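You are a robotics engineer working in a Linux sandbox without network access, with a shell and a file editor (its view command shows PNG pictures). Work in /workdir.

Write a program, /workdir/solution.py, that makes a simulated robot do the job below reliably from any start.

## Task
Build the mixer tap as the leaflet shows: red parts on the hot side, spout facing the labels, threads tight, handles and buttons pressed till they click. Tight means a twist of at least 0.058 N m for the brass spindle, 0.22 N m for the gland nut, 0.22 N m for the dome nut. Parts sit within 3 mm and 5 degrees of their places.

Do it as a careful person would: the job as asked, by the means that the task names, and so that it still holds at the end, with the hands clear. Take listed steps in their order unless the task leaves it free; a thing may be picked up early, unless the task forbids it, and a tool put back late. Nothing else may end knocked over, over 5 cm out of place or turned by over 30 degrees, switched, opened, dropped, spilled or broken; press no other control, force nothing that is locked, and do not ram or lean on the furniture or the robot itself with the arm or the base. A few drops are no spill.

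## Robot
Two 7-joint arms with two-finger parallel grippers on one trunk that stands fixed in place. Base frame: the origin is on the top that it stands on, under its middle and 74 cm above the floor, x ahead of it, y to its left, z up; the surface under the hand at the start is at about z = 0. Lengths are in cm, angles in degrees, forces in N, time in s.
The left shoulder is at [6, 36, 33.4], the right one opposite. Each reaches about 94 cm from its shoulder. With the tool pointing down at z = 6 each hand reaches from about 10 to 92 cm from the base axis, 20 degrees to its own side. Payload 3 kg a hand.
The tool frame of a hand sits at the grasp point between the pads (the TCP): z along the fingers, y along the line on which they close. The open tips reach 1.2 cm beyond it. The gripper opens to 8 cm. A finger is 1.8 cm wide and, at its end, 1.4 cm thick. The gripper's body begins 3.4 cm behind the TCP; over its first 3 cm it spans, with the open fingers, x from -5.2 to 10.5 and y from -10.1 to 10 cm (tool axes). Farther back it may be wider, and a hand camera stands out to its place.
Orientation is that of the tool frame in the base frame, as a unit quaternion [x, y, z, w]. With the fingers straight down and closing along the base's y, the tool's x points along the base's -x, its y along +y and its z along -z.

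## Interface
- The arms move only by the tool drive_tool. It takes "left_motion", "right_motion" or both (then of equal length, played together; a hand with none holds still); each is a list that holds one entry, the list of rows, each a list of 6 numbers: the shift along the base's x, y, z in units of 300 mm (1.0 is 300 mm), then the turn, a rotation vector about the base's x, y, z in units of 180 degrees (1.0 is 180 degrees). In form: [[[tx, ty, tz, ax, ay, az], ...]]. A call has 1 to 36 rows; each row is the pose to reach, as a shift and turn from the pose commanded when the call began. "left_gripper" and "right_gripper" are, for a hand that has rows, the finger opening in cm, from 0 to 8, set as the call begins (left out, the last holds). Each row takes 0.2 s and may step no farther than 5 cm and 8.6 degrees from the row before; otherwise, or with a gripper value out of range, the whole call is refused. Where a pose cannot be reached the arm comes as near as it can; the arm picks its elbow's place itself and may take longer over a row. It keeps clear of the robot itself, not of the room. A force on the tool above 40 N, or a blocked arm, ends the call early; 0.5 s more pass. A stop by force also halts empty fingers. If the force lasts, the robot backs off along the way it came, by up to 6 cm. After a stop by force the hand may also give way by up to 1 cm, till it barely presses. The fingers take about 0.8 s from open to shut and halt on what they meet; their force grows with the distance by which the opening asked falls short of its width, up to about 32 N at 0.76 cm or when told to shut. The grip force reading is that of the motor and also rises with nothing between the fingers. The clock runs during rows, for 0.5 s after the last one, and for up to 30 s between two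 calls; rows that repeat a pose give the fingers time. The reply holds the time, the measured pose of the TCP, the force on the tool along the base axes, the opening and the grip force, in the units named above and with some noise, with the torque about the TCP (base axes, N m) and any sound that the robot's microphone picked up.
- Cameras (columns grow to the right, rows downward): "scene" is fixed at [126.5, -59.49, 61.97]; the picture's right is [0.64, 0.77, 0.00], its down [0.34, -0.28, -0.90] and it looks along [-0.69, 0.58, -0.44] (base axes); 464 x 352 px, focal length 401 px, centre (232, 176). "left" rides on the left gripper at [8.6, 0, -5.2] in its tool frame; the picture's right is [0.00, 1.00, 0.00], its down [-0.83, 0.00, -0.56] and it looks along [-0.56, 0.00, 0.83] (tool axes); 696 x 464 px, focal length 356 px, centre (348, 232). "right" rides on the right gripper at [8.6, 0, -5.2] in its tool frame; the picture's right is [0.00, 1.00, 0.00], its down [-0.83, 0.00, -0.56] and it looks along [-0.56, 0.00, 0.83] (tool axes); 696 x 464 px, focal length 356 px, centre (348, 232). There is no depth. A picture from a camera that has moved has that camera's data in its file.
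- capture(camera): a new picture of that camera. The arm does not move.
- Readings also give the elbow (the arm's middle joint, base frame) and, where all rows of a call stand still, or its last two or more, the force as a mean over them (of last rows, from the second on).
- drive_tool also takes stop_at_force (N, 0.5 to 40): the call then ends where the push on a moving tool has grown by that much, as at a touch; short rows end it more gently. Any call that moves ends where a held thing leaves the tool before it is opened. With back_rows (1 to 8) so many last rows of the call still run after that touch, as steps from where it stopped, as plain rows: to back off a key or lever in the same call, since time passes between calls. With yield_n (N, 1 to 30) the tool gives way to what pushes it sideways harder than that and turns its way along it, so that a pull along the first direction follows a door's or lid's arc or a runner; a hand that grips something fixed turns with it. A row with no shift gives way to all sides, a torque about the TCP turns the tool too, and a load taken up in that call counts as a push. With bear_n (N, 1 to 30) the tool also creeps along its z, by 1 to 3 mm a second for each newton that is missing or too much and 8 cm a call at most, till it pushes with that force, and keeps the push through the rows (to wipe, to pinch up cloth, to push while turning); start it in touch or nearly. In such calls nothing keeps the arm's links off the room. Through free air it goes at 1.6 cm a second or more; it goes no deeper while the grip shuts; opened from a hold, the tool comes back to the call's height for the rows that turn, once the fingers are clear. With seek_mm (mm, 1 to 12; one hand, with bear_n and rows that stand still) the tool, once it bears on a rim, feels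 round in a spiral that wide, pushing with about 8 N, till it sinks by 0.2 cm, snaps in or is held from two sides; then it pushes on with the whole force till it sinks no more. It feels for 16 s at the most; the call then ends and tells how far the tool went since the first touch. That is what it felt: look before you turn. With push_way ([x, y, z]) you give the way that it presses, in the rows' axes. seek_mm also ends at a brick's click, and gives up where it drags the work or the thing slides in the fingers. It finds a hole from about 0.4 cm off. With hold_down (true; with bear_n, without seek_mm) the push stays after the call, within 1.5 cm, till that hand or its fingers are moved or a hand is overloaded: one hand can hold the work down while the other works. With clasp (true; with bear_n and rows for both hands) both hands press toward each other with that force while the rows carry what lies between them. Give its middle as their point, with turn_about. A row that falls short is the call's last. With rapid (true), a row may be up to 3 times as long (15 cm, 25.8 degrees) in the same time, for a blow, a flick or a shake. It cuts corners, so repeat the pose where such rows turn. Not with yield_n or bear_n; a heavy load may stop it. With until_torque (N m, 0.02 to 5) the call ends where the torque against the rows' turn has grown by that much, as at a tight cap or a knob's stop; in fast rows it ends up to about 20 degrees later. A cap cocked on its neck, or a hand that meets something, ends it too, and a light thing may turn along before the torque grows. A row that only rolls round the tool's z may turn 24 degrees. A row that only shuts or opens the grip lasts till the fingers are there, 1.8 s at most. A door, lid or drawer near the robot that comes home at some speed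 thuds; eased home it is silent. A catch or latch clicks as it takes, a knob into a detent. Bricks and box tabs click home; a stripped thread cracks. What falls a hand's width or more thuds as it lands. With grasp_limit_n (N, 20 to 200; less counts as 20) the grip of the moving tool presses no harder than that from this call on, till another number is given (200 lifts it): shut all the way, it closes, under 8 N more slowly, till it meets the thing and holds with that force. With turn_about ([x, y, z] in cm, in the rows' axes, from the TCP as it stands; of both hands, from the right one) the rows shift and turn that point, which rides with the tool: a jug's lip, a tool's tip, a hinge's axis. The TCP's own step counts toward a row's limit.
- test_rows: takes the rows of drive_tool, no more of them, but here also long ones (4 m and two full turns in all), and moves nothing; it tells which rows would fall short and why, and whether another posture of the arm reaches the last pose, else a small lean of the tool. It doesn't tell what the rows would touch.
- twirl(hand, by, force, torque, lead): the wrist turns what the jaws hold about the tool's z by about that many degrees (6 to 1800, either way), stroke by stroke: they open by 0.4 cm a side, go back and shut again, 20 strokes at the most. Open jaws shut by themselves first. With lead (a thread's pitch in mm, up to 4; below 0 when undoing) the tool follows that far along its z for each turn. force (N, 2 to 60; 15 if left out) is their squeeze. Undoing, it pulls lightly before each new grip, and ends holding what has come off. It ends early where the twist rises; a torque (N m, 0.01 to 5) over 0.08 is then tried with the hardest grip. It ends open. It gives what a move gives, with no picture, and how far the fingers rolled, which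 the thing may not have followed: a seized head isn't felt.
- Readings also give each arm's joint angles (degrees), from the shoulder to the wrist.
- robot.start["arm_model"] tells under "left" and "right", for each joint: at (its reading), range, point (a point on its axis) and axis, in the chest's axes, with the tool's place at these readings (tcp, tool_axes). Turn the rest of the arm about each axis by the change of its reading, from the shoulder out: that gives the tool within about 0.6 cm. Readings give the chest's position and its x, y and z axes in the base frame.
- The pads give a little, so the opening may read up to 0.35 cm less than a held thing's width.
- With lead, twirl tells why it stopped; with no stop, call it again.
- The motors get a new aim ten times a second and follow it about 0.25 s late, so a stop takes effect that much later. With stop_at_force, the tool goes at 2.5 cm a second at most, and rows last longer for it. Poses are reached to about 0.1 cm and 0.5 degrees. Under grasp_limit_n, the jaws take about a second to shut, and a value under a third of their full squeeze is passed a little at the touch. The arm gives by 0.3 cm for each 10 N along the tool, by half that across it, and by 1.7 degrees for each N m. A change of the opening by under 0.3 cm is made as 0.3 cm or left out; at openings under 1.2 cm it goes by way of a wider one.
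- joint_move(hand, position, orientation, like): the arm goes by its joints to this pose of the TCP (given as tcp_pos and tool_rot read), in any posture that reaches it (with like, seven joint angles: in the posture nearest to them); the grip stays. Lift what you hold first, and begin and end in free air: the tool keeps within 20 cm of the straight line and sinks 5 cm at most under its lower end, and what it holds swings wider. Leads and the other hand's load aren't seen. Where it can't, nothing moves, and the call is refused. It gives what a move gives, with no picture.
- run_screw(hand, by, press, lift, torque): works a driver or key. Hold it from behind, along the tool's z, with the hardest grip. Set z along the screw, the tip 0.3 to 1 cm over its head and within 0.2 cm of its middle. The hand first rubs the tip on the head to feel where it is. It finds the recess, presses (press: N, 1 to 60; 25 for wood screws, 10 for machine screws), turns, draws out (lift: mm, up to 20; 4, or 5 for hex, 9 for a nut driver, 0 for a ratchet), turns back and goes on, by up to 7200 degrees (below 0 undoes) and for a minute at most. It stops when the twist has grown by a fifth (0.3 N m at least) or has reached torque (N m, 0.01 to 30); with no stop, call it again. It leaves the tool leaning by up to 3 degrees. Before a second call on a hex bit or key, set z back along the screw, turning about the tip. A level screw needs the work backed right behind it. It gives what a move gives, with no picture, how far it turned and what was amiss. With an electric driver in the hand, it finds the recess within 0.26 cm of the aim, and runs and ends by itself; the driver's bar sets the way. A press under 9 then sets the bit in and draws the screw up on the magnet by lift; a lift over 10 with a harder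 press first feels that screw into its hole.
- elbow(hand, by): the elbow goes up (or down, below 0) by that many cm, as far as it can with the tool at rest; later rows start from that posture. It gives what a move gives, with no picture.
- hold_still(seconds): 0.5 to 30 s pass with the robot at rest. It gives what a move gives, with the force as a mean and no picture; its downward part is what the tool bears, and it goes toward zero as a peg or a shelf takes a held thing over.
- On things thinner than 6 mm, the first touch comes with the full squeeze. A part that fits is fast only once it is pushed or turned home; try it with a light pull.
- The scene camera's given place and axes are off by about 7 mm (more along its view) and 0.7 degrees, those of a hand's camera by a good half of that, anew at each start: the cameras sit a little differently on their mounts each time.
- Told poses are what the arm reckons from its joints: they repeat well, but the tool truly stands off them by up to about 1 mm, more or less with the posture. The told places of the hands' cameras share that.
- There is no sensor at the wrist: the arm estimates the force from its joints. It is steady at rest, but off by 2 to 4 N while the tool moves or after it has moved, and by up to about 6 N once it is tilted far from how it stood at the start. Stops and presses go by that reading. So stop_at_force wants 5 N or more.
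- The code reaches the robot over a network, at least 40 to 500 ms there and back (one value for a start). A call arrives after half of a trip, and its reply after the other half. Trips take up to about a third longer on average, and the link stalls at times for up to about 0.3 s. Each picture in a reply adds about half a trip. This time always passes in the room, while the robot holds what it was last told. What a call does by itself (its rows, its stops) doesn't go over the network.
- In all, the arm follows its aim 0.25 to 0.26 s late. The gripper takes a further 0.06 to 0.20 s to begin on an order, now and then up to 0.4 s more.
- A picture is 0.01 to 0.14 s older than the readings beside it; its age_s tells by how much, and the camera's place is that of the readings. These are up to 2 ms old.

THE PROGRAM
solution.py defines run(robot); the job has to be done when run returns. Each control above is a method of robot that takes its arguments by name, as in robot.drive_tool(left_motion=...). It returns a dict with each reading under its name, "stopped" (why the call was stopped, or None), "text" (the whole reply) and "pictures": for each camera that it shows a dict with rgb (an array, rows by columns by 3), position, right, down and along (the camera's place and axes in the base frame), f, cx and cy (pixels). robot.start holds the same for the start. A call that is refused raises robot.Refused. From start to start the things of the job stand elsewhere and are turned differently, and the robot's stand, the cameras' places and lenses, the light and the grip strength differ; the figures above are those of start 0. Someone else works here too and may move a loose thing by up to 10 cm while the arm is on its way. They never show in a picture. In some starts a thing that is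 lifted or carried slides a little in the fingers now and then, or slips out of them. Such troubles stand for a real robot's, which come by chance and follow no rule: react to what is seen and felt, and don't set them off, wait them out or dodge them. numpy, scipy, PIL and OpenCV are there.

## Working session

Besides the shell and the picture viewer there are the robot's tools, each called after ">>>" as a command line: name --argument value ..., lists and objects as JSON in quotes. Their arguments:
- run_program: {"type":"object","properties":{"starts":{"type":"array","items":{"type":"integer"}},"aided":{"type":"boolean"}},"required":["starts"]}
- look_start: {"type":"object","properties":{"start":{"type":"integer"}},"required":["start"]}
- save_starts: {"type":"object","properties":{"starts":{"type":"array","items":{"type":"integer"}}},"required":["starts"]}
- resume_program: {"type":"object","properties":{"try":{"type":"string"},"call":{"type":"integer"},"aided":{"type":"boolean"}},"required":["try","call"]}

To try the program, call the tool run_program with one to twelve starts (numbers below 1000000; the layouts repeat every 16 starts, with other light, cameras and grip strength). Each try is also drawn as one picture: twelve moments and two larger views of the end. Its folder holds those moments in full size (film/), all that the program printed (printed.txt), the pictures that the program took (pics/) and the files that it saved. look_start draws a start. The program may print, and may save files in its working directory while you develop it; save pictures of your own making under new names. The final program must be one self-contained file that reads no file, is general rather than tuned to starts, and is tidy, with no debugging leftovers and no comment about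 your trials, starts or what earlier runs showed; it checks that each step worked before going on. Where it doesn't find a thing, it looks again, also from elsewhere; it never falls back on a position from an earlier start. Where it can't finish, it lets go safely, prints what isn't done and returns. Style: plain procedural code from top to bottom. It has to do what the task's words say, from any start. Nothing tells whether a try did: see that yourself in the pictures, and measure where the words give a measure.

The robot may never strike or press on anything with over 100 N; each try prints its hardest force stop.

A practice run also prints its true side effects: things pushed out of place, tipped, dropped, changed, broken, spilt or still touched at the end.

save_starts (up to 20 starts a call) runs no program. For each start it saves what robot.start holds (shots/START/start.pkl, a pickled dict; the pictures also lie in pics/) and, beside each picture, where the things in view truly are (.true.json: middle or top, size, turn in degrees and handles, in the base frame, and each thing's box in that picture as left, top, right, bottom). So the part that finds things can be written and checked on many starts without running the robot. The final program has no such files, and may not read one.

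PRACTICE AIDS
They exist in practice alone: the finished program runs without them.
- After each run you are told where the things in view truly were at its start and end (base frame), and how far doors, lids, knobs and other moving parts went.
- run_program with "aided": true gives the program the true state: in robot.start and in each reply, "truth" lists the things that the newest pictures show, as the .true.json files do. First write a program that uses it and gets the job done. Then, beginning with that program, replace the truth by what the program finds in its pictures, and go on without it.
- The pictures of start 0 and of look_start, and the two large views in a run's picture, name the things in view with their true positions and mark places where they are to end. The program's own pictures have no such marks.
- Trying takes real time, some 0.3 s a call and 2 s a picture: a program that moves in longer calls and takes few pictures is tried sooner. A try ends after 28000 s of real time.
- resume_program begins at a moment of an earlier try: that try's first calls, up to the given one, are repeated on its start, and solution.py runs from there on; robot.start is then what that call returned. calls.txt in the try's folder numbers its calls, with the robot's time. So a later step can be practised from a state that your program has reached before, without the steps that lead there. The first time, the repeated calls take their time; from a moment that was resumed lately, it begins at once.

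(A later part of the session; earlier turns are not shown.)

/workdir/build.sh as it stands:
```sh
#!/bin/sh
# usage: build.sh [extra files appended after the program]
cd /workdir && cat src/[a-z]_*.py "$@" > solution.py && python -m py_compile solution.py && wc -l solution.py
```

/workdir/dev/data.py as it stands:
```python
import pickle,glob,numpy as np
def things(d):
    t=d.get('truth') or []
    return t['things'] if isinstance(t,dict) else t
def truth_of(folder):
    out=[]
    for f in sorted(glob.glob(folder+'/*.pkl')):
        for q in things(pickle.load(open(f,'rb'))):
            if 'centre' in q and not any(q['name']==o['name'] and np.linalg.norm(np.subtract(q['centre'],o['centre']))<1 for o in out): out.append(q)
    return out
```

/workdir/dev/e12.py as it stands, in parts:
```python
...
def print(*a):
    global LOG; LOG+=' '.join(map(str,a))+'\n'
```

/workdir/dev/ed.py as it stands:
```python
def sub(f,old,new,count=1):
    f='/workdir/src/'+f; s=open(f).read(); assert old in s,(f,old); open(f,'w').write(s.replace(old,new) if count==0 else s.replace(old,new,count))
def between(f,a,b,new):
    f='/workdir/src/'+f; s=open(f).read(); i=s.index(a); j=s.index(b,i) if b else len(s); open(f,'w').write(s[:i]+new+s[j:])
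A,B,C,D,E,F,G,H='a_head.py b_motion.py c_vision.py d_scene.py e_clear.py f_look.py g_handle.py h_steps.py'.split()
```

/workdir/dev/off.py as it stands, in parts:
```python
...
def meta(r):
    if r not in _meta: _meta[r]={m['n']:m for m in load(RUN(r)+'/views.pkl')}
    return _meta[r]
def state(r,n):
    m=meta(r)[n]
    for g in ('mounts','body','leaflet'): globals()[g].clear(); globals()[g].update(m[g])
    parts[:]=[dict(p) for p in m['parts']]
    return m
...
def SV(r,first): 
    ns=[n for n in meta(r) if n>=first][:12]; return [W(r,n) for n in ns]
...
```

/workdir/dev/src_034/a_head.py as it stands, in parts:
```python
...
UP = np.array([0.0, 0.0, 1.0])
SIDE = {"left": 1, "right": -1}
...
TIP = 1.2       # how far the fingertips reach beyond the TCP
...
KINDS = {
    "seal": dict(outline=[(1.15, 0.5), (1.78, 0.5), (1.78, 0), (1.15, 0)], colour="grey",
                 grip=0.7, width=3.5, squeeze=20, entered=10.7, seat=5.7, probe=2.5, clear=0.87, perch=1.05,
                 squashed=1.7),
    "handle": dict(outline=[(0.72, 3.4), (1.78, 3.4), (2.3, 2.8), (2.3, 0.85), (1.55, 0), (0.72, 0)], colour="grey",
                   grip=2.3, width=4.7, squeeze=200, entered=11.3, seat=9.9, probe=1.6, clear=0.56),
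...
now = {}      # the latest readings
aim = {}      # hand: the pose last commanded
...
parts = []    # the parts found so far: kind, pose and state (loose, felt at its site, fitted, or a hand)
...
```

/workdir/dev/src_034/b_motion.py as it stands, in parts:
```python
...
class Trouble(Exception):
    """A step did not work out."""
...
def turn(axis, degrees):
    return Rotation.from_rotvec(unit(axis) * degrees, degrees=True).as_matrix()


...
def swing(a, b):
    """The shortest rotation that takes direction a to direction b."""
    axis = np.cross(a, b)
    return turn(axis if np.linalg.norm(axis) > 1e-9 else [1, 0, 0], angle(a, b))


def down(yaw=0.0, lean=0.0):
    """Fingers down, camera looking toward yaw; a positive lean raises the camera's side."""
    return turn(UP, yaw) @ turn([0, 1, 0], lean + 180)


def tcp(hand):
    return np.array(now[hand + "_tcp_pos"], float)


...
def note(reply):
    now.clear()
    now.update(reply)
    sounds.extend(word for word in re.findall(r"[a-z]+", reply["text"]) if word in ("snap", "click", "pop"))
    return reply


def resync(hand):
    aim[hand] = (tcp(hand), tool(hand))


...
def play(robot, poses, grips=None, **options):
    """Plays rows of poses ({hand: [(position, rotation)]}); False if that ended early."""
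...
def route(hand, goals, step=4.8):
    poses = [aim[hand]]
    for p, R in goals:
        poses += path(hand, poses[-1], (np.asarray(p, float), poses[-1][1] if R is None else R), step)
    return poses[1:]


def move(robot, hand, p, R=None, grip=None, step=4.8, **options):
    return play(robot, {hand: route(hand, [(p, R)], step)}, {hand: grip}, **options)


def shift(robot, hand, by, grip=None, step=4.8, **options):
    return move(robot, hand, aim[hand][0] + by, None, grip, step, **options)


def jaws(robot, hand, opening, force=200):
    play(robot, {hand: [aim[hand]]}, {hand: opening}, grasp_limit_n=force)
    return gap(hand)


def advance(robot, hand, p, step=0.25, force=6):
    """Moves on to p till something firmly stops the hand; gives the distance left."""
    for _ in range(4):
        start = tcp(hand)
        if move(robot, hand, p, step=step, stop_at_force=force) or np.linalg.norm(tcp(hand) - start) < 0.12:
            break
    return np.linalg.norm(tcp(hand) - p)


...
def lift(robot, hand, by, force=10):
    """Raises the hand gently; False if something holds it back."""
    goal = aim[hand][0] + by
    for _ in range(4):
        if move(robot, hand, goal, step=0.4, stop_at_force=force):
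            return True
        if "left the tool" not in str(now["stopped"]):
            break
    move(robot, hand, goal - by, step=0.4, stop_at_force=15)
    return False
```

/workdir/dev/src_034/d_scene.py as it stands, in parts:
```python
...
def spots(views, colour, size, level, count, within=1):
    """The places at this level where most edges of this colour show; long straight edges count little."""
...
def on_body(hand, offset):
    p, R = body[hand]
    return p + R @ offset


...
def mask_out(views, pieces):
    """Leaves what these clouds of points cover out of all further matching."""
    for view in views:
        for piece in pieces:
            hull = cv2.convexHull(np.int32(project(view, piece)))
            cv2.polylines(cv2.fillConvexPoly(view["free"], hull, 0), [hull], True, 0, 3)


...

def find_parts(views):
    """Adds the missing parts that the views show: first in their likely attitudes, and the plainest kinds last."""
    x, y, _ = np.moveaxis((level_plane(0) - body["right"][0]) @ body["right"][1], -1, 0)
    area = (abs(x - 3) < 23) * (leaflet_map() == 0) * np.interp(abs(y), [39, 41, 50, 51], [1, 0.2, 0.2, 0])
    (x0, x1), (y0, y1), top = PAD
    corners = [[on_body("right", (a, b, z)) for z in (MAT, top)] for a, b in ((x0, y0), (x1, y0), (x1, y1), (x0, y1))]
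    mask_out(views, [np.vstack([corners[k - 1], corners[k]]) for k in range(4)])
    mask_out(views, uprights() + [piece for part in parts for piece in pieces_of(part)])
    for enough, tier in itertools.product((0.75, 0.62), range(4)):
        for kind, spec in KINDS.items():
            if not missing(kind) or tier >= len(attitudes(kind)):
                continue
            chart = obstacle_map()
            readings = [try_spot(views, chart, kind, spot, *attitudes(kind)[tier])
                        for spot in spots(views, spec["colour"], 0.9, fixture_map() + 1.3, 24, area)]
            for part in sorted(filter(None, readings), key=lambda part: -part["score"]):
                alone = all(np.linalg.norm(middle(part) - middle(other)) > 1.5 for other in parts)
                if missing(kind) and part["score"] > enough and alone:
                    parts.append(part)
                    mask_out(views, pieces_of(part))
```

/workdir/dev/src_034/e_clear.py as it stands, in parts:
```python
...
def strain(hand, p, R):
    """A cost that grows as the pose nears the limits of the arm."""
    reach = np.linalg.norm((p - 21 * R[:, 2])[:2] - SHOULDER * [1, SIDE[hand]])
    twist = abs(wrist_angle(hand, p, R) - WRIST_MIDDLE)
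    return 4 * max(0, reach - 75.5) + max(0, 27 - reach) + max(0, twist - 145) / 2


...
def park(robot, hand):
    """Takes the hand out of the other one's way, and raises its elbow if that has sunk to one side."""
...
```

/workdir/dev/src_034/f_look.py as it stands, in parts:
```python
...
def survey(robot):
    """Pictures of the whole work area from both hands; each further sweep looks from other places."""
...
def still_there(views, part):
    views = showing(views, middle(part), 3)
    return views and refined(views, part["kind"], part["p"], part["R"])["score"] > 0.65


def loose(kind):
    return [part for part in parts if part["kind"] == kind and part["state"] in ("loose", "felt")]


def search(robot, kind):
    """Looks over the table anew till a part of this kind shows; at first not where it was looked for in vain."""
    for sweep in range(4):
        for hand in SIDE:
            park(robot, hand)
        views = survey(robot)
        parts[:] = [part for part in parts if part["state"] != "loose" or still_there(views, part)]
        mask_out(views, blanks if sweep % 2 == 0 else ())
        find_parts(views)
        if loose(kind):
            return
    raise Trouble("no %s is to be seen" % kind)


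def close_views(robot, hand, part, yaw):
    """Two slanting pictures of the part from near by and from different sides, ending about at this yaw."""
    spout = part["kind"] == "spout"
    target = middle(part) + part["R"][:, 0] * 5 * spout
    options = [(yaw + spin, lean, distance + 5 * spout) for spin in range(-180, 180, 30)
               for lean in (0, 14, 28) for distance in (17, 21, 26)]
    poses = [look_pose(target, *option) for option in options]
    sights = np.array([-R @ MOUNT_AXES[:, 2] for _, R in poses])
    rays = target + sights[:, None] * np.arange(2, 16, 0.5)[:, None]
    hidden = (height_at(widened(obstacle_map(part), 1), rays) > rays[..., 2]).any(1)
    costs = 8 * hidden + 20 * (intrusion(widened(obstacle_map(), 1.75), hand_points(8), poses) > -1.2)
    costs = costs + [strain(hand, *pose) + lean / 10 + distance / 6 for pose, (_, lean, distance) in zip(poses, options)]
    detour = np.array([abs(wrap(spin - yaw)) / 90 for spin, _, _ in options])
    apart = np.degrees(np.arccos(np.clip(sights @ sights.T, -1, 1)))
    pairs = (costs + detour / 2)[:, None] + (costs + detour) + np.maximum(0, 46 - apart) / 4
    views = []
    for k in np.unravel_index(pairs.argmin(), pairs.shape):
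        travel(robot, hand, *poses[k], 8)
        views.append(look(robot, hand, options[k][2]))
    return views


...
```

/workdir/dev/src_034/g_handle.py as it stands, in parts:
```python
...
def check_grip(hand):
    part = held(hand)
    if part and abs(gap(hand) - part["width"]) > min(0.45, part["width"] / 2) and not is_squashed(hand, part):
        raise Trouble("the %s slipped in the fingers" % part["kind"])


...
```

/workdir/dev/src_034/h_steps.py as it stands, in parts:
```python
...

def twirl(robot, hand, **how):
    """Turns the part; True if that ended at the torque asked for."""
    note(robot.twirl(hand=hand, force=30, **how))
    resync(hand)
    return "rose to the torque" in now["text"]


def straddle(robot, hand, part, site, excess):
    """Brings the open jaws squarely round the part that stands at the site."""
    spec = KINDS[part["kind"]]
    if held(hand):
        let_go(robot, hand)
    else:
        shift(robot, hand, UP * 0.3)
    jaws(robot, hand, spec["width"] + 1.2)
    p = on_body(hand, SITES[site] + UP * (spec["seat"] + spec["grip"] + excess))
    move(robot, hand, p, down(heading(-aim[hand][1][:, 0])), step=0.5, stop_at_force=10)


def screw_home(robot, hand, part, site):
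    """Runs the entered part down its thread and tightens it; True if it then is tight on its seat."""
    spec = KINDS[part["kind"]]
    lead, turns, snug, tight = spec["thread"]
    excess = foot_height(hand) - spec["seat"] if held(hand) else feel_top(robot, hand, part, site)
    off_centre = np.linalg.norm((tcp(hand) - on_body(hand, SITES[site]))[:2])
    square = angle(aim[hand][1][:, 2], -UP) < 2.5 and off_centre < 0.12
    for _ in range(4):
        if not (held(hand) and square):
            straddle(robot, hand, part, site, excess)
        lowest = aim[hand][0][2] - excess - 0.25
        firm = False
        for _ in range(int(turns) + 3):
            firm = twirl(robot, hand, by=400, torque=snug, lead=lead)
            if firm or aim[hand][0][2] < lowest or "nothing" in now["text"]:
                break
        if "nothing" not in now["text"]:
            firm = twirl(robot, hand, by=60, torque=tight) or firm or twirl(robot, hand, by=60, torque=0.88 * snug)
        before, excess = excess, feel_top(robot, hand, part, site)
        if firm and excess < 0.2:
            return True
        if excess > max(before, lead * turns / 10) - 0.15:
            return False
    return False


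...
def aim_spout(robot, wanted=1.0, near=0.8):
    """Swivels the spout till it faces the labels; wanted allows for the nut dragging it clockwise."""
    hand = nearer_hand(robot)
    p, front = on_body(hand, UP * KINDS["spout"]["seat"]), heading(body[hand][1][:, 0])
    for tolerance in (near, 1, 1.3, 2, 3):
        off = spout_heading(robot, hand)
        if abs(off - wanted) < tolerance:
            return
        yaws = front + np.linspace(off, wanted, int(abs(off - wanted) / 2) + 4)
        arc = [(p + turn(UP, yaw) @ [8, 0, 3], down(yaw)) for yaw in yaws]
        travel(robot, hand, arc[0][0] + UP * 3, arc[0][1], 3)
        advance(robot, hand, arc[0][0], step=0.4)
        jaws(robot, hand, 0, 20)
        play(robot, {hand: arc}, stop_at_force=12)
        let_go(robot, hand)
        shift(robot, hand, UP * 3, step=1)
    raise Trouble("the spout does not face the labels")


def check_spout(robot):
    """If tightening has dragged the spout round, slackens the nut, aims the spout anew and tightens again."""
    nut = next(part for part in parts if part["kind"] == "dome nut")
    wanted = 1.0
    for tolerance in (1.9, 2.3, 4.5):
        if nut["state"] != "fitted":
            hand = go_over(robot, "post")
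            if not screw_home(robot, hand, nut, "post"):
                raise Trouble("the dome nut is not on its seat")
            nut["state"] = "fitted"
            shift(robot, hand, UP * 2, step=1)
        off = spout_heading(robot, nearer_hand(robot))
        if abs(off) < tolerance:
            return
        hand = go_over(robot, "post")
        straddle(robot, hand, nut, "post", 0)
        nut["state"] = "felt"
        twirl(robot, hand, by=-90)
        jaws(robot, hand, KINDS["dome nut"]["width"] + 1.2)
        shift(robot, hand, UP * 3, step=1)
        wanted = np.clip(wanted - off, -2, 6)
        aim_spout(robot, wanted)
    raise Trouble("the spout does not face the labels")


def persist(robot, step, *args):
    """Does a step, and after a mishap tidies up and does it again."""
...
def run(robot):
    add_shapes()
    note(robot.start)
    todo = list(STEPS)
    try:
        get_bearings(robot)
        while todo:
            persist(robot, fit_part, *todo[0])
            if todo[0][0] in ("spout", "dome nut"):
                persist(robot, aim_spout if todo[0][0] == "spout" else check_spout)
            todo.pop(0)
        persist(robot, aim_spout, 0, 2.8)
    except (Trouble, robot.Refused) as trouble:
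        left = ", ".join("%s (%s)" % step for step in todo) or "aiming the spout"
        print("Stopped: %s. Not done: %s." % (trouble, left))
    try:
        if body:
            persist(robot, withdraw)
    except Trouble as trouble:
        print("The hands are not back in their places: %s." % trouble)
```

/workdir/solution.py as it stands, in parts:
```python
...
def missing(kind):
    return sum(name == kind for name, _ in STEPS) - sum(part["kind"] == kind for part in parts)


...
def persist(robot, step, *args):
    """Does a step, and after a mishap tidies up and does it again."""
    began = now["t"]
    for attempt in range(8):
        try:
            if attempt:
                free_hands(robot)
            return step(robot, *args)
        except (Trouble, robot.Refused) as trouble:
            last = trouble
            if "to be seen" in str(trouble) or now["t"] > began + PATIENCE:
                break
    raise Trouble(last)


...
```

```bash
cd /workdir; python - <<'E'
exec(open('dev/ed.py').read())
sub(A,'seat=5.7, probe=2.5, clear=0.87','seat=5.7, probe=2.5, clear=0.79')
sub(B,'''def jaws(robot''','''def flipped(hand):
    """Whether the wrist has turned over, as it may after lying straight along the forearm."""
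    joints = now[hand + "_joint angles"]
    return abs(joints[4]) > 90 and joints[5] < 0


def unflip(robot, hand):
    """Raises the hand, leaning along the forearm as a flipped wrist needs, and turns the wrist back up there."""
    p, R = aim[hand]
    high = [max(float(p[0]), 50), float(p[1]), 30]
    along = swing(R[:, 2], p - 21 * R[:, 2] - now[hand + "_elbow"]) @ R
    play(robot, {hand: route(hand, [(p + UP * 12, along), (high, along)], 2)})
    note(robot.joint_move(hand=hand, position=high, orientation=Rotation.from_matrix(down()).as_quat().tolist(),
                          like=list(robot.start[hand + "_joint angles"])))
    resync(hand)


def jaws(robot''')
sub(E,'''    for _ in range(4):
        p0, R0 = aim[hand]
        for height''','''    for _ in range(4):
        if flipped(hand):
            unflip(robot, hand)
        p0, R0 = aim[hand]
        for height''')
sub(E,'''        if "left the tool" not in str(now["stopped"]):
            break
        check_grip(hand)''','''        if "left the tool" not in str(now["stopped"]) and not flipped(hand):
            break
        check_grip(hand)''')
# fingertips stay above what a threaded part sits on
between(H,'def twirl(','def straddle','''def twirl(robot, hand, part, **how):
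    """Turns the part, with the fingertips clear of what it sits on; True if that ended at the torque asked for."""
    too_low = on_body(hand, UP * (KINDS[part["kind"]]["seat"] + TIP + 0.45))[2] - tcp(hand)[2]
    if too_low > 0.05:
        shift(robot, hand, UP * too_low, step=0.2)
    note(robot.twirl(hand=hand, force=30, **how))
    resync(hand)
    return "rose to the torque" in now["text"]


''')
sub(H,'firm = twirl(robot, hand, by=400,','firm = twirl(robot, hand, part, by=400,')
sub(H,'''            firm = twirl(robot, hand, by=60, torque=tight) or firm or twirl(robot, hand, by=60, torque=0.88 * snug)''',
'''            firm = twirl(robot, hand, part, by=60, torque=tight) or firm
            firm = firm or twirl(robot, hand, part, by=60, torque=0.88 * snug)''')
sub(H,'twirl(robot, hand, by=-90)','twirl(robot, hand, nut, by=-90)')
sub(H,'''        arc = [(p + turn(UP, yaw) @ [8, 0, 3], down(yaw)) for yaw in yaws]''',
'''        lever = 8 if abs(off) < 45 else 5  # further out the fingers would meet the tap's heads
        arc = [(p + turn(UP, yaw) @ [lever, 0, 3], down(yaw)) for yaw in yaws]''')
sub(H,'persist(robot, aim_spout, 0, 2.8)','persist(robot, aim_spout, 0, 2.5)')
# a part may have been taken for another
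sub(D,'def find_parts(views):','def find_parts(views, kinds=KINDS):')
sub(D,'''        for kind, spec in KINDS.items():
            if not missing''','''        for kind in kinds:
            if not missing''')
sub(D,'spots(views, spec["colour"], 0.9','spots(views, KINDS[kind]["colour"], 0.9')
between(F,'def search(','def close_views','''def search(robot, kind):
    """Looks over the table anew till a part of this kind shows.

    Every other sweep leaves out where it was looked for in vain. The last two start afresh and look for this kind
    first, as it may have been taken for another.
    """
    for sweep in range(4):
        for hand in SIDE:
            park(robot, hand)
        views, afresh = survey(robot), sweep > 1
        parts[:] = [part for part in parts if part["state"] != "loose" or not afresh and still_there(views, part)]
        mask_out(views, blanks if sweep % 2 == 0 else ())
        if afresh:
            find_parts(views, [kind])
        find_parts(views)
        if loose(kind):
            return
    raise Trouble("no %s is to be seen" % kind)


''')
sub(F,'''    costs = costs + [strain(hand, *pose) + lean / 10 + distance / 6 for pose, (_, lean, distance) in zip(poses, options)]''',
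'''    costs = costs + [strain(hand, *pose) for pose in poses] + np.array(options) @ [0, 1 / 10, 1 / 6]''')
E
cat > dev/flip.py <<'E'


def run(robot):
    note(robot.start)
    for h in SIDE: resync(h)
    h = "left"
    def show(tag): print(tag, np.round(tcp(h), 1).tolist(), now[h + "_joint angles"], 'SHORT' if 'out of reach' in now['text'] else '', now['stopped'] or '')
    axis = turn(UP, 150) @ turn([0, 1, 0], 32) @ UP
    move(robot, h, [46, 47, 30], down())
    for rep in range(2):
        move(robot, h, [38.7, 32.6, 11], down(-87), 8); move(robot, h, [37.9, 31.7, 11], down(3)); show('look')
        R = swing(UP, axis) @ down(-15 + 15 * rep)
        move(robot, h, [37.1, 32.5, 7], R, 8); show('pre')
        move(robot, h, [38.45, 31.7, 6.5], R, step=0.4); show('in')
        move(robot, h, [47.5, 24.1, 7.3], down(0), step=3.5); show('out')
        shift(robot, h, UP * 4); show('up')
        if flipped(h):
            t = now['t']
            unflip(robot, h); show('unflipped %.0f s' % (now['t'] - t))
        move(robot, h, [46, 47, 30], down()); show('park')
E
./build.sh dev/flip.py; awk 'length>120' src/*.py
```

```text
1697 solution.py
```

>>> run_program --starts '[108]' --aided true

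```text
start 108: the program ran to its end; ended at 44 s after 17 calls; force stops 0; side effects: none; picture: runs/035_start108/film.png
truly, at the start (base frame, cm): red jumper valve middle [66.1, 9.1, 2.5], turned 64.0 degrees; brass washer middle [67.0, -33.5, 2.2], turned 90.0 degrees; cone packing middle [59.5, -40.0, 2.3], turned 90.0 degrees; black jumper valve middle [63.2, -31.9, 2.5], turned 108.0 degrees; brass washer middle [67.0, 21.5, 2.2], turned 90.0 degrees; cone packing middle [59.5, 28.0, 2.3], turned 90.0 degrees; spout seal middle [67.0, -40.0, 2.2], turned 90.0 degrees; swivel spout middle [66.6, -6.0, 2.9], turned -130.0 degrees; brass spindle middle [62.9, -43.1, 1.7], turned -90.0 degrees; gland nut middle [65.6, -26.1, 2.0], turned 72.0 degrees; fluted handle middle [48.3, -26.7, 2.6], turned -13.0 degrees; red index button middle [49.6, 14.4, 1.7], turned -98.0 degrees; brass spindle middle [40.9, 12.9, 1.7], turned -54.0 degrees; gland nut middle [66.0, 15.9, 2.0], turned 175.0 degrees; fluted handle middle [38.8, 31.8, 2.2], turned -87.0 degrees; blue index button middle [48.2, -42.6, 1.7], turned 114.0 degrees
truly, at the end (base frame, cm): red jumper valve middle [66.1, 9.1, 2.5], turned 64.0 degrees; brass washer middle [67.0, -33.5, 2.2], turned 90.0 degrees; cone packing middle [59.5, -40.0, 2.3], turned 90.0 degrees; black jumper valve middle [63.2, -31.9, 2.5], turned 108.0 degrees; brass washer middle [67.0, 21.5, 2.2], turned 90.0 degrees; cone packing middle [59.5, 28.0, 2.3], turned 90.0 degrees; spout seal middle [67.0, -40.0, 2.2], turned 90.0 degrees; swivel spout middle [66.6, -6.0, 2.9], turned -130.0 degrees; brass spindle middle [62.9, -43.1, 1.7], turned -90.0 degrees; gland nut middle [65.6, -26.1,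 2.0], turned 72.0 degrees; fluted handle middle [48.3, -26.7, 2.6], turned -13.0 degrees; red index button middle [49.6, 14.4, 1.7], turned -98.0 degrees; brass spindle middle [40.9, 12.9, 1.7], turned -54.0 degrees; gland nut middle [66.0, 15.9, 2.0], turned 175.0 degrees; fluted handle middle [38.8, 31.8, 2.2], turned -87.0 degrees; blue index button middle [48.2, -42.6, 1.7], turned 114.0 degrees
look [37.9, 31.7, 11.0] [2.0, -7.8, 6.6, 170.2, 3.4, 17.5, 8.5]  
pre [37.1, 32.5, 7.0] [8.6, 3.2, -0.9, 163.4, 144.7, 20.0, -150.6]  
in [38.4, 31.7, 6.5] [15.1, 5.9, -6.0, 160.7, 145.5, 20.3, -149.9]  
out [47.5, 24.1, 7.3] [81.5, 28.0, -56.7, 145.6, 53.2, 29.2, -21.3]  
up [47.5, 24.0, 11.3] [92.2, 22.0, -69.7, 147.8, 42.4, 31.3, -14.0]  
park [46.0, 46.9, 30.0] [112.8, 31.9, -130.8, 144.4, 27.2, 60.7, -36.9]  
look [37.9, 31.7, 11.0] [126.1, 18.4, -106.0, 167.2, 45.8, 25.1, -20.2]  
pre [37.1, 32.5, 7.0] [147.4, -4.4, -141.3, 162.6, 146.4, 18.2, -140.0]  
in [38.4, 31.7, 6.5] [142.6, -8.8, -137.4, 159.0, 151.2, 16.3, -147.1]  
out [42.5, 28.4, 6.9] [164.4, -18.5, -152.8, 140.4, 164.8, -6.8, -156.2] SHORT 
up [42.5, 28.4, 11.0] [148.9, -14.0, -136.8, 140.9, 164.8, -12.5, -155.9]  
unflipped 8 s [50.0, 28.4, 30.0] [4.3, -15.3, 5.3, 140.4, 1.7, 54.7, 8.5]  
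park [46.0, 47.0, 30.0] [-5.8, -21.0, -9.4, 145.5, -3.9, 55.5, -12.4]
```

```bash
cd /workdir; python - <<'E'
exec(open('dev/ed.py').read())
sub(H,'''            last = trouble
''','''            last = trouble
            print("At %.0f s: %s." % (now["t"], trouble))
''')
E
./build.sh; python -m pyflakes solution.py 2>&1 | head; awk 'length>120' solution.py; python - <<'E'
import re,ast
s=open('/workdir/solution.py').read()
t=ast.parse(s)
names=[n.name for n in t.body if isinstance(n,(ast.FunctionDef,ast.ClassDef))]+[x.id for n in t.body if isinstance(n,ast.Assign) for tg in n.targets for x in ast.walk(tg) if isinstance(x,ast.Name)]
print([n for n in names if len(re.findall(r'\b%s\b'%n,s))<2]); print([n for n in set(names) if names.count(n)>1])
print(re.findall(r'\S\n\n?(?:def |# -----)',s), re.findall(r'\n{4,}',s))
print([l for l in s.split('\n') if re.search(r'truth|open\(|trial|earlier',l)])
E
cat > dev/t41.py <<'E'
exec(open('dev/off.py').read())
r='034_105'; S=SV(r,1); state(r,[k for k in meta(r) if meta(r)[k]["parts"]][0]); parts.clear()
find_parts(S,['seal']); print([(p['kind'],p['p'],round(p['score'],2)) for p in parts]); find_parts(S); print([(p['kind'],p['p'].round(1).tolist(),round(p['score'],2)) for p in parts],[k for k in KINDS if missing(k)])
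E
time python dev/t41.py; rm -rf dev/src_036; cp -r src dev/src_036
```

```text
1678 solution.py
python3.13: No module named pyflakes
[]
[]
['s\n\ndef ', 's\n\ndef ', 's\n\ndef ', 's\n\ndef ', ')\n\n# -----', 'r\n\ndef ', 't\n\ndef ', 's\n\ndef ', 's\n\ndef '] []
[]
[('seal', array([ 67.16, -39.96,   1.95]), np.float64(0.82))]
[('seal', [67.2, -40.0, 2.0], np.float64(0.82)), ('handle', [41.1, 30.7, 0.9], np.float64(0.99)), ('gland nut', [40.6, -33.5, 0.7], np.float64(0.98)), ('gland nut', [69.3, 4.5, 0.9], np.float64(0.95)), ('spindle', [49.4, -44.7, 2.0], np.float64(0.88)), ('spindle', [43.3, 23.1, 2.0], np.float64(0.86)), ('washer', [67.0, 21.6, 2.1], np.float64(1.07)), ('washer', [67.2, -33.4, 2.1], np.float64(0.8)), ('packing', [59.5, 28.1, 1.9], np.float64(1.04)), ('packing', [59.6, -40.0, 1.9], np.float64(1.01)), ('red valve', [52.9, 12.3, 0.9], np.float64(1.05)), ('black valve', [60.4, -34.4, 0.9], np.float64(1.06)), ('red button', [58.4, 8.5, 0.9], np.float64(1.17)), ('blue button', [56.0, -35.2, 0.9], np.float64(0.95)), ('dome nut', [72.4, 15.4, 0.7], np.float64(0.88)), ('handle', [48.1, -30.0, 0.9], np.float64(0.67)), ('spout', [74.1, -16.6, -0.0], np.float64(0.74))] []
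real	3m37.321s
user	3m45.889s
sys	0m3.763s
```

>>> run_program --starts '[208,209,211,212,213,216,218,219,220,221]'

```text
start 208: the program ran to its end; ended at 1482 s after 531 calls; force stops 0; side effects: none; picture: runs/036_start208/film.png
truly, at the start (base frame, cm): red jumper valve middle [59.3, 18.1, 2.5], turned -21.0 degrees; brass washer middle [67.0, -28.5, 2.2], turned 90.0 degrees; cone packing middle [59.5, -35.0, 2.3], turned 90.0 degrees; black jumper valve middle [53.9, -28.5, 2.5], turned 155.0 degrees; brass washer middle [67.0, 26.5, 2.2], turned 90.0 degrees; cone packing middle [59.5, 33.0, 2.3], turned 90.0 degrees; spout seal middle [67.0, -35.0, 2.2], turned 90.0 degrees; swivel spout middle [65.7, 0.1, 2.9], turned -105.0 degrees; brass spindle middle [43.5, -34.1, 1.7], turned 168.0 degrees; gland nut middle [54.5, -34.5, 2.0], turned -150.0 degrees; fluted handle middle [64.0, -23.3, 2.6], turned 96.0 degrees; red index button middle [71.4, 19.7, 1.7], turned 177.0 degrees; brass spindle middle [65.6, 9.6, 1.7], turned 110.0 degrees; gland nut middle [51.3, 19.6, 2.0], turned 91.0 degrees; fluted handle middle [34.9, 25.2, 1.7], turned -141.0 degrees; blue index button middle [47.4, -27.7, 1.7], turned 146.0 degrees
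truly, at the end (base frame, cm): swivel spout middle [56.9, -1.1, 8.4], turned 89.0 degrees; gland nut middle [50.5, -11.1, 8.1], turned -163.0 degrees; fluted handle middle [50.5, -11.1, 11.6], turned 111.0 degrees; red index button middle [50.5, -11.1, 13.5], turned 176.0 degrees; gland nut middle [50.5, 9.2, 8.1], turned 54.0 degrees; fluted handle middle [50.5, 9.2, 11.6], turned -142.0 degrees; dome nut middle [50.5, -1.0, 10.9], turned 106.0 degrees; yellow t-shirt middle [35.0, 63.1, 0.2], its own corners (two of the hem, then the upper outer ends) [[18.3, 40.0, 0.2], [51.6, 40.0, 0.2], [60.2, 74.6, 0.3], [9.7, 74.6, 0.3]], the middle of its top edge [35.0, 83.4, 0.2], 100% lying open

start 209: the program ran to its end; ended at 1556 s after 537 calls; force stops 1, the hardest at 40 N; side effects: none; picture: runs/036_start209/film.png
truly, at the start (base frame, cm): red jumper valve middle [70.3, 5.9, 2.5], turned 110.0 degrees; brass washer middle [67.0, -28.5, 2.2], turned 90.0 degrees; cone packing middle [59.5, -35.0, 2.3], turned 90.0 degrees; black jumper valve middle [70.9, -25.2, 2.5], turned -85.0 degrees; brass washer middle [67.0, 26.5, 2.2], turned 90.0 degrees; cone packing middle [59.5, 33.0, 2.3], turned 90.0 degrees; spout seal middle [67.0, -35.0, 2.2], turned 90.0 degrees; swivel spout middle [69.1, -5.9, 2.9], turned 3.0 degrees; brass spindle middle [40.9, -35.7, 1.7], turned 24.0 degrees; gland nut middle [54.5, -30.4, 2.0], turned 84.0 degrees; fluted handle middle [47.2, -37.7, 2.6], turned -100.0 degrees; red index button middle [63.9, 13.4, 1.7], turned -96.0 degrees; brass spindle middle [42.6, 17.2, 1.7], turned -174.0 degrees; gland nut middle [48.8, 24.7, 2.0], turned 10.0 degrees; fluted handle middle [35.3, 29.0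, 1.7], turned 38.0 degrees; blue index button middle [48.7, -28.4, 1.7], turned -151.0 degrees
truly, at the end (base frame, cm): swivel spout middle [56.9, -1.0, 8.4], turned 90.0 degrees; gland nut middle [50.5, -11.2, 8.1], turned 69.0 degrees; fluted handle middle [50.5, -11.2, 11.6], turned -102.0 degrees; red index button middle [50.5, -11.2, 13.5], turned -79.0 degrees; gland nut middle [50.5, 9.1, 8.1], turned 3.0 degrees; fluted handle middle [50.5, 9.1, 11.6], turned 38.0 degrees; blue index button middle [50.5, 9.1, 13.5], turned -152.0 degrees; dome nut middle [50.5, -1.0, 10.9], turned 159.0 degrees; yellow t-shirt middle [35.0, 63.1, 0.2], its own corners (two of the hem, then the upper outer ends) [[18.3, 40.0, 0.2], [51.6, 40.0, 0.2], [60.2, 74.6, 0.3], [9.7, 74.6, 0.3]], the middle of its top edge [35.0, 83.4, 0.2], 100% lying open

start 211: the program ran to its end; ended at 1763 s after 641 calls; force stops 0; side effects: none; picture: runs/036_start211/film.png
truly, at the start (base frame, cm): brass washer middle [67.0, -33.5, 2.2], turned 90.0 degrees; cone packing middle [59.5, -40.0, 2.3], turned 90.0 degrees; black jumper valve middle [52.2, -32.8, 2.5], turned 167.0 degrees; brass washer middle [67.0, 21.5, 2.2], turned 90.0 degrees; cone packing middle [59.5, 28.0, 2.3], turned 90.0 degrees; spout seal middle [67.0, -40.0, 2.2], turned 90.0 degrees; swivel spout middle [68.4, -19.5, 2.5], turned 73.0 degrees; brass spindle middle [40.4, -33.7, 1.7], turned 26.0 degrees; gland nut middle [49.0, -28.0, 2.0], turned -2.0 degrees; fluted handle middle [53.6, -38.6, 2.6], turned -114.0 degrees; red index button middle [51.5, 21.0, 1.7], turned -92.0 degrees; brass spindle middle [49.9, 12.9, 1.7], turned 140.0 degrees; gland nut middle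 [64.9, 5.7, 2.0], turned 102.0 degrees; fluted handle middle [40.4, 1.9, 2.6], turned -46.0 degrees; blue index button middle [46.9, -35.3, 1.7], turned -134.0 degrees; dome nut middle [69.5, 32.6, 1.7], turned 133.0 degrees
truly, at the end (base frame, cm): swivel spout middle [56.9, -6.0, 8.4], turned 90.0 degrees; gland nut middle [50.5, -16.1, 8.1], turned -44.0 degrees; fluted handle middle [50.5, 4.2, 11.6], turned -113.0 degrees; red index button middle [50.5, -16.1, 13.5], turned -92.0 degrees; gland nut middle [50.5, 4.2, 8.1], turned 117.0 degrees; fluted handle middle [50.5, -16.1, 11.6], turned -2.0 degrees; blue index button middle [50.5, 4.2, 13.5], turned -134.0 degrees; dome nut middle [50.5, -6.0, 10.9], turned -38.0 degrees; yellow t-shirt middle [35.0, 58.1, 0.2], its own corners (two of the hem, then the upper outer ends) [[18.3, 35.0, 0.2], [51.6, 35.0, 0.2], [60.2, 69.6, 0.3], [9.8, 69.6, 0.3]], the middle of its top edge [35.0, 78.4, 0.2], 100% lying open
At 534 s: the washer slipped in the fingers.
At 1222 s: the dome nut slipped in the fingers.
At 1284 s: the dome nut slipped in the fingers.

start 212: the program ran to its end; ended at 1644 s after 628 calls; force stops 2, the hardest at 40 N; side effects: none; picture: runs/036_start212/film.png
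truly, at the start (base frame, cm): red jumper valve middle [45.2, 8.8, 2.5], turned -135.0 degrees; brass washer middle [67.0, -38.5, 2.2], turned 90.0 degrees; cone packing middle [59.5, -45.0, 2.3], turned 90.0 degrees; black jumper valve middle [63.1, -39.8, 2.5], turned -85.0 degrees; brass washer middle [67.0, 16.5, 2.2], turned 90.0 degrees; cone packing middle [59.5, 23.0, 2.3], turned 90.0 degrees; spout seal middle [67.0, -45.0, 2.2], turned 90.0 degrees; swivel spout middle [69.4, -21.6, 2.4], turned -120.0 degrees; brass spindle middle [72.0, -36.4, 1.3], turned 91.0 degrees; gland nut middle [63.8, -32.0, 2.0], turned -30.0 degrees; fluted handle middle [53.6, -42.9, 2.6], turned -96.0 degrees; brass spindle middle [62.6, 7.4, 1.7], turned 115.0 degrees; gland nut middle [69.8, 1.0, 2.0], turned -10.0 degrees; fluted handle middle [47.1, 24.4, 2.6], turned 46.0 degrees; blue index button middle [44.5, -48.9, 1.7], turned 120.0 degrees; dome nut middle [67.6, 27.9, 1.6], turned -89.0 degrees
truly, at the end (base frame, cm): swivel spout middle [56.8, -10.8, 8.4], turned 92.0 degrees; gland nut middle [50.4, -21.1, 8.1], turned -42.0 degrees; fluted handle middle [50.4, -21.1, 11.6], turned -100.0 degrees; red index button middle [50.4, -21.1, 13.5], turned 10.0 degrees; gland nut middle [50.4, -0.8, 8.1], turned -20.0 degrees; fluted handle middle [50.4, -0.8, 11.6], turned 46.0 degrees; blue index button middle [50.4, -0.8, 13.5], turned 16.0 degrees; dome nut middle [50.4, -11.0, 10.9], turned -172.0 degrees; yellow t-shirt middle [35.0, 53.1, 0.2], its own corners (two of the hem, then the upper outer ends) [[18.3, 30.0, 0.2], [51.6, 30.0, 0.2], [60.2, 64.6, 0.3], [9.7, 64.6, 0.3]], the middle of its top edge [35.0, 73.4, 0.2], 100% lying open
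At 939 s: the seal slipped in the fingers.

start 213: the program ran to its end; ended at 1521 s after 564 calls; force stops 1, the hardest at 53 N; side effects: none; picture: runs/036_start213/film.png
truly, at the start (base frame, cm): brass washer middle [67.0, -33.5, 2.2], turned 90.0 degrees; cone packing middle [59.5, -40.0, 2.3], turned 90.0 degrees; black jumper valve middle [52.2, -29.5, 2.5], turned 135.0 degrees; brass washer middle [67.0, 21.5, 2.2], turned 90.0 degrees; cone packing middle [59.5, 28.0, 2.3], turned 90.0 degrees; spout seal middle [67.0, -40.0, 2.2], turned 90.0 degrees; swivel spout middle [69.3, -9.5, 2.5], turned 60.0 degrees; brass spindle middle [42.1, -30.5, 1.7], turned -153.0 degrees; gland nut middle [57.8, -31.6, 2.0], turned 57.0 degrees; fluted handle middle [42.0, -43.6, 2.6], turned 138.0 degrees; red index button middle [60.7, 21.5, 1.7], turned 175.0 degrees; brass spindle middle [70.9, 20.3, 1.7], turned 161.0 degrees; gland nut middle [53.5, 21.1, 2.0], turned -54.0 degrees; fluted handle middle [45.2, 28.1, 2.6], turned 153.0 degrees; blue index button middle [53.3, -42.6, 1.7], turned -7.0 degrees; dome nut middle [64.7, 31.9, 1.9], turned 66.0 degrees
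truly, at the end (base frame, cm): swivel spout middle [56.9, -6.1, 8.4], turned 89.0 degrees; gland nut middle [50.5, -16.1, 8.1], turned 43.0 degrees; fluted handle middle [50.5, -16.1, 11.6], turned 136.0 degrees; red index button middle [50.5, -16.1, 13.4], turned 179.0 degrees; gland nut middle [50.5, 4.2, 8.1], turned -65.0 degrees; fluted handle middle [50.5, 4.2, 11.6], turned 153.0 degrees; dome nut middle [50.5, -5.9, 10.9], turned -161.0 degrees; yellow t-shirt middle [35.0, 58.1, 0.2], its own corners (two of the hem, then the upper outer ends) [[18.3, 35.0, 0.2], [51.6, 35.0, 0.2], [60.2, 69.6, 0.3], [9.7, 69.6, 0.3]], the middle of its top edge [35.0, 78.4, 0.2], 100% lying open; tap leaflet middle [27.2, -15.4, 13.3], turned 89.0 degrees

start 216: the program ran to its end; ended at 1755 s after 606 calls; force stops 2, the hardest at 40 N; side effects: none; picture: runs/036_start216/film.png
truly, at the start (base frame, cm): red jumper valve middle [50.0, 13.3, 2.5], turned -79.0 degrees; brass washer middle [67.0, -33.5, 2.2], turned 90.0 degrees; cone packing middle [59.5, -40.0, 2.3], turned 90.0 degrees; black jumper valve middle [70.3, -27.9, 2.5], turned 142.0 degrees; brass washer middle [67.0, 21.5, 2.2], turned 90.0 degrees; cone packing middle [59.5, 28.0, 2.3], turned 90.0 degrees; spout seal middle [67.0, -40.0, 2.2], turned 90.0 degrees; swivel spout middle [67.0, -6.5, 3.1], turned -180.0 degrees; brass spindle middle [40.4, -28.1, 1.6], turned -95.0 degrees; gland nut middle [51.7, -31.7, 2.0], turned 69.0 degrees; fluted handle middle [42.1, -41.5, 2.6], turned 153.0 degrees; red index button middle [57.1, 12.7, 1.7], turned -130.0 degrees; brass spindle middle [61.0, 14.1, 1.7], turned -6.0 degrees; gland nut middle [67.0, 12.8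, 2.0], turned -35.0 degrees; fluted handle middle [37.9, 27.1, 2.1], turned -93.0 degrees; blue index button middle [53.7, -37.1, 1.7], turned -166.0 degrees
truly, at the end (base frame, cm): swivel spout middle [56.9, -6.0, 8.4], turned 90.0 degrees; gland nut middle [50.5, -16.1, 8.1], turned 89.0 degrees; fluted handle middle [50.5, -16.1, 11.6], turned 153.0 degrees; red index button middle [50.5, -16.1, 13.5], turned -125.0 degrees; gland nut middle [50.5, 4.2, 8.1], turned -46.0 degrees; fluted handle middle [50.5, 4.2, 11.6], turned -166.0 degrees; blue index button middle [50.5, 4.2, 13.5], turned -170.0 degrees; dome nut middle [50.5, -5.9, 10.9], turned -81.0 degrees; yellow t-shirt middle [35.0, 58.1, 0.2], its own corners (two of the hem, then the upper outer ends) [[18.3, 35.0, 0.2], [51.6, 35.0, 0.2], [60.2, 69.6, 0.3], [9.7, 69.6, 0.3]], the middle of its top edge [35.0, 78.4, 0.2], 100% lying open
At 135 s: the jaws missed the red valve.

start 218: the program ran to its end; ended at 1666 s after 535 calls; force stops 0; side effects: none; picture: runs/036_start218/film.png
truly, at the start (base frame, cm): red jumper valve middle [70.0, 12.7, 2.5], turned -22.0 degrees; brass washer middle [67.0, -33.5, 2.2], turned 90.0 degrees; cone packing middle [59.5, -40.0, 2.3], turned 90.0 degrees; black jumper valve middle [71.1, -37.4, 2.5], turned 81.0 degrees; brass washer middle [67.0, 21.5, 2.2], turned 90.0 degrees; cone packing middle [59.5, 28.0, 2.3], turned 90.0 degrees; spout seal middle [67.0, -40.0, 2.2], turned 90.0 degrees; swivel spout middle [71.0, -12.3, 2.5], turned 37.0 degrees; brass spindle middle [55.5, -34.1, 1.7], turned -144.0 degrees; gland nut middle [53.5, -28.0, 2.0], turned -161.0 degrees; fluted handle middle [69.9, -27.4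, 2.6], turned 48.0 degrees; red index button middle [63.2, 16.9, 1.7], turned -104.0 degrees; brass spindle middle [53.6, 15.1, 1.7], turned -132.0 degrees; gland nut middle [62.2, 11.6, 2.0], turned -18.0 degrees; fluted handle middle [36.4, 27.1, 1.7], turned 136.0 degrees; blue index button middle [47.3, -43.8, 1.7], turned 80.0 degrees
truly, at the end (base frame, cm): swivel spout middle [56.9, -6.0, 8.4], turned 90.0 degrees; gland nut middle [50.5, -16.1, 8.1], turned -159.0 degrees; fluted handle middle [50.5, -16.1, 11.6], turned 33.0 degrees; red index button middle [50.5, -16.1, 13.5], turned -105.0 degrees; gland nut middle [50.5, 4.2, 8.1], turned -74.0 degrees; fluted handle middle [50.5, 4.2, 11.6], turned 135.0 degrees; blue index button middle [50.5, 4.2, 13.4], turned 80.0 degrees; dome nut middle [50.5, -6.0, 10.9], turned 92.0 degrees; yellow t-shirt middle [35.0, 58.1, 0.2], its own corners (two of the hem, then the upper outer ends) [[18.3, 35.0, 0.2], [51.6, 35.0, 0.2], [60.2, 69.6, 0.3], [9.7, 69.6, 0.3]], the middle of its top edge [35.0, 78.4, 0.2], 100% lying open; tap leaflet middle [24.3, -14.1, 13.3], turned 93.0 degrees

start 219: the program ran to its end; ended at 1141 s after 418 calls; force stops 1, the hardest at 40 N; side effects: none; picture: runs/036_start219/film.png
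truly, at the start (base frame, cm): red jumper valve middle [60.0, 10.8, 2.5], turned -55.0 degrees; brass washer middle [67.0, -28.5, 2.2], turned 90.0 degrees; cone packing middle [59.5, -35.0, 2.3], turned 90.0 degrees; black jumper valve middle [42.9, -36.1, 2.5], turned -104.0 degrees; brass washer middle [67.0, 26.5, 2.2], turned 90.0 degrees; cone packing middle [59.5, 33.0, 2.3], turned 90.0 degrees; spout seal middle [67.0, -35.0, 2.2], turned 90.0 degrees; swivel spout middle [65.8, -12.0, 2.5], turned 93.0 degrees; brass spindle middle [48.8, -25.7, 1.7], turned -117.0 degrees; gland nut middle [50.4, -33.9, 2.0], turned 8.0 degrees; fluted handle middle [41.3, -23.7, 2.6], turned -70.0 degrees; red index button middle [63.9, 15.7, 1.7], turned -101.0 degrees; gland nut middle [54.0, 21.7, 2.0], turned -138.0 degrees; fluted handle middle [49.2, 35.7, 2.6], turned 176.0 degrees; blue index button middle [56.8, -29.7, 1.7], turned -160.0 degrees; dome nut middle [64.8, 35.0, 1.9], turned -169.0 degrees
truly, at the end (base frame, cm): spout seal middle [50.5, -1.0, 6.0], turned 168.0 degrees; swivel spout middle [65.8, -12.0, 2.5], turned 93.0 degrees; brass spindle middle [50.4, -11.2, 9.1], turned -52.0 degrees; gland nut middle [50.4, -11.2, 8.1], turned -6.0 degrees; fluted handle middle [41.3, -23.7, 2.6], turned -70.0 degrees; red index button middle [63.9, 15.7, 1.7], turned -101.0 degrees; brass spindle middle [50.4, 9.1, 9.1], turned -45.0 degrees; gland nut middle [50.4, 9.1, 8.1], turned -168.0 degrees; fluted handle middle [49.2, 35.7, 2.6], turned 176.0 degrees; blue index button middle [56.8, -29.7, 1.7], turned -160.0 degrees; dome nut middle [64.8, 35.0, 1.9], turned -169.0 degrees; yellow t-shirt middle [35.0, 63.1, 0.2], its own corners (two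 of the hem, then the upper outer ends) [[18.3, 40.0, 0.2], [51.6, 40.0, 0.2], [60.2, 74.6, 0.3], [9.7, 74.6, 0.3]], the middle of its top edge [35.0, 83.4, 0.2], 100% lying open
At 988 s: the fingers met something beside the spout.
At 1010 s: the fingers met something beside the spout.
At 1031 s: the fingers met something beside the spout.
At 1053 s: the fingers met something beside the spout.
At 1074 s: the fingers met something beside the spout.
At 1094 s: the fingers met something beside the spout.
At 1114 s: the fingers met something beside the spout.
At 1136 s: the fingers met something beside the spout.
Stopped: the fingers met something beside the spout. Not done: spout (post), dome nut (post), handle (hot), handle (cold), red button (hot), blue button (cold).

start 220: the program ran to its end; ended at 1630 s after 557 calls; force stops 0; side effects: none; picture: runs/036_start220/film.png
truly, at the start (base frame, cm): red jumper valve middle [66.1, 9.1, 2.5], turned 64.0 degrees; brass washer middle [67.0, -33.5, 2.2], turned 90.0 degrees; cone packing middle [59.5, -40.0, 2.3], turned 90.0 degrees; black jumper valve middle [63.2, -31.9, 2.5], turned 108.0 degrees; brass washer middle [67.0, 21.5, 2.2], turned 90.0 degrees; cone packing middle [59.5, 28.0, 2.3], turned 90.0 degrees; spout seal middle [67.0, -40.0, 2.2], turned 90.0 degrees; swivel spout middle [66.6, -6.0, 2.9], turned -130.0 degrees; brass spindle middle [62.9, -43.1, 1.7], turned -90.0 degrees; gland nut middle [65.6, -26.1, 2.0], turned 72.0 degrees; fluted handle middle [48.3, -26.7, 2.6], turned -13.0 degrees; red index button middle [49.6, 14.4, 1.7], turned -98.0 degrees; brass spindle middle [40.9, 13.0, 1.7], turned -54.0 degrees; gland nut middle [66.0, 15.9, 2.0],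 turned 175.0 degrees; fluted handle middle [38.8, 31.8, 2.2], turned -87.0 degrees; blue index button middle [48.2, -42.6, 1.7], turned 114.0 degrees
truly, at the end (base frame, cm): spout seal middle [50.5, -5.9, 5.9], turned 89.0 degrees; swivel spout middle [56.9, -5.8, 8.4], turned 91.0 degrees; gland nut middle [50.5, -16.1, 8.1], turned 64.0 degrees; fluted handle middle [50.5, -16.1, 11.6], turned -58.0 degrees; red index button middle [50.5, -16.1, 13.5], turned -56.0 degrees; gland nut middle [50.5, 4.2, 8.1], turned 119.0 degrees; fluted handle middle [50.5, 4.2, 11.6], turned -84.0 degrees; blue index button middle [50.5, 4.2, 13.5], turned 113.0 degrees; dome nut middle [50.5, -5.9, 10.9], turned -93.0 degrees; yellow t-shirt middle [35.0, 57.8, 0.2], its own corners (two of the hem, then the upper outer ends) [[18.4, 34.6, 0.2], [51.7, 34.6, 0.2], [60.1, 69.3, 0.2], [9.9, 69.3, 0.2]], the middle of its top edge [35.1, 78.0, 0.2], 100% lying open; tap leaflet middle [23.1, -15.5, 13.3], turned 92.0 degrees

start 221: the program ran to its end; ended at 2095 s after 787 calls; force stops 0; side effects: none; picture: runs/036_start221/film.png
truly, at the start (base frame, cm): red jumper valve middle [67.0, 6.8, 2.5], turned 147.0 degrees; brass washer middle [67.0, -38.5, 2.2], turned 90.0 degrees; cone packing middle [59.5, -45.0, 2.3], turned 90.0 degrees; black jumper valve middle [54.1, -43.5, 2.5], turned -73.0 degrees; brass washer middle [67.0, 16.5, 2.2], turned 90.0 degrees; cone packing middle [59.5, 23.0, 2.3], turned 90.0 degrees; spout seal middle [67.0, -45.0, 2.2], turned 90.0 degrees; swivel spout middle [69.1, -12.4, 2.7], turned -46.0 degrees; brass spindle middle [42.4, -33.4, 1.7], turned 156.0 degrees; gland nut middle [53.0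, -34.6, 2.0], turned -113.0 degrees; fluted handle middle [41.7, -44.6, 2.6], turned 102.0 degrees; red index button middle [71.1, 13.5, 1.7], turned -131.0 degrees; brass spindle middle [43.2, 4.6, 1.7], turned 165.0 degrees; gland nut middle [41.8, -9.1, 2.0], turned -171.0 degrees; fluted handle middle [34.8, 15.9, 1.7], turned -45.0 degrees; blue index button middle [52.9, -52.6, 0.8], turned 92.0 degrees
truly, at the end (base frame, cm): spout seal middle [50.5, -11.0, 5.9], turned 27.0 degrees; swivel spout middle [56.9, -10.9, 8.4], turned 91.0 degrees; gland nut middle [50.5, -21.2, 8.1], turned -125.0 degrees; fluted handle middle [50.5, -21.2, 11.6], turned 102.0 degrees; red index button middle [50.5, -21.2, 13.5], turned -130.0 degrees; gland nut middle [50.5, -0.9, 8.1], turned 174.0 degrees; fluted handle middle [50.5, -0.9, 11.6], turned -45.0 degrees; blue index button middle [50.5, -0.9, 13.4], turned -28.0 degrees; dome nut middle [50.5, -11.0, 10.9], turned -149.0 degrees; yellow t-shirt middle [35.0, 53.1, 0.2], its own corners (two of the hem, then the upper outer ends) [[18.3, 30.0, 0.2], [51.6, 30.0, 0.2], [60.2, 64.6, 0.3], [9.7, 64.6, 0.3]], the middle of its top edge [35.0, 73.4, 0.2], 100% lying open; tap leaflet middle [24.2, -17.5, 13.3], turned 95.0 degrees
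At 1144 s: the seal is not at its site.
At 1443 s: the jaws missed the dome nut.
At 1529 s: the dome nut slipped in the fingers.
At 1969 s: the blue button slipped in the fingers.
```

```bash
cd /workdir; ls runs/036_start208 runs/036_start208/film; ls runs/036_start208/pics | tail -6; cat runs/036_start208/printed.txt; for s in 208 209 211 212 213 216 218 219 220 221; do echo $s $(tail -1 runs/036_start$s/calls.txt); done; cmp <(cat src/[a-z]_*.py) solution.py && echo same
```

```text
runs/036_start208:
calls.txt
film
film.png
pics
printed.txt
solution.py

runs/036_start208/film:
00_0s.png
01_39s.png
02_63s.png
03_134s.png
04_192s.png
05_284s.png
06_428s.png
07_543s.png
08_795s.png
09_1142s.png
10_1278s.png
11_1482s.png
553_right.json
553_right.png
580_right.json
580_right.png
582_right.json
582_right.png
208 531 1482.4 s drive_tool
209 537 1555.9 s drive_tool
211 641 1763.0 s elbow
212 628 1644.3 s drive_tool
213 564 1521.3 s elbow
216 606 1754.6 s elbow
218 535 1666.0 s elbow
219 418 1141.2 s drive_tool
220 557 1630.1 s drive_tool
221 787 2094.4 s drive_tool
same
```

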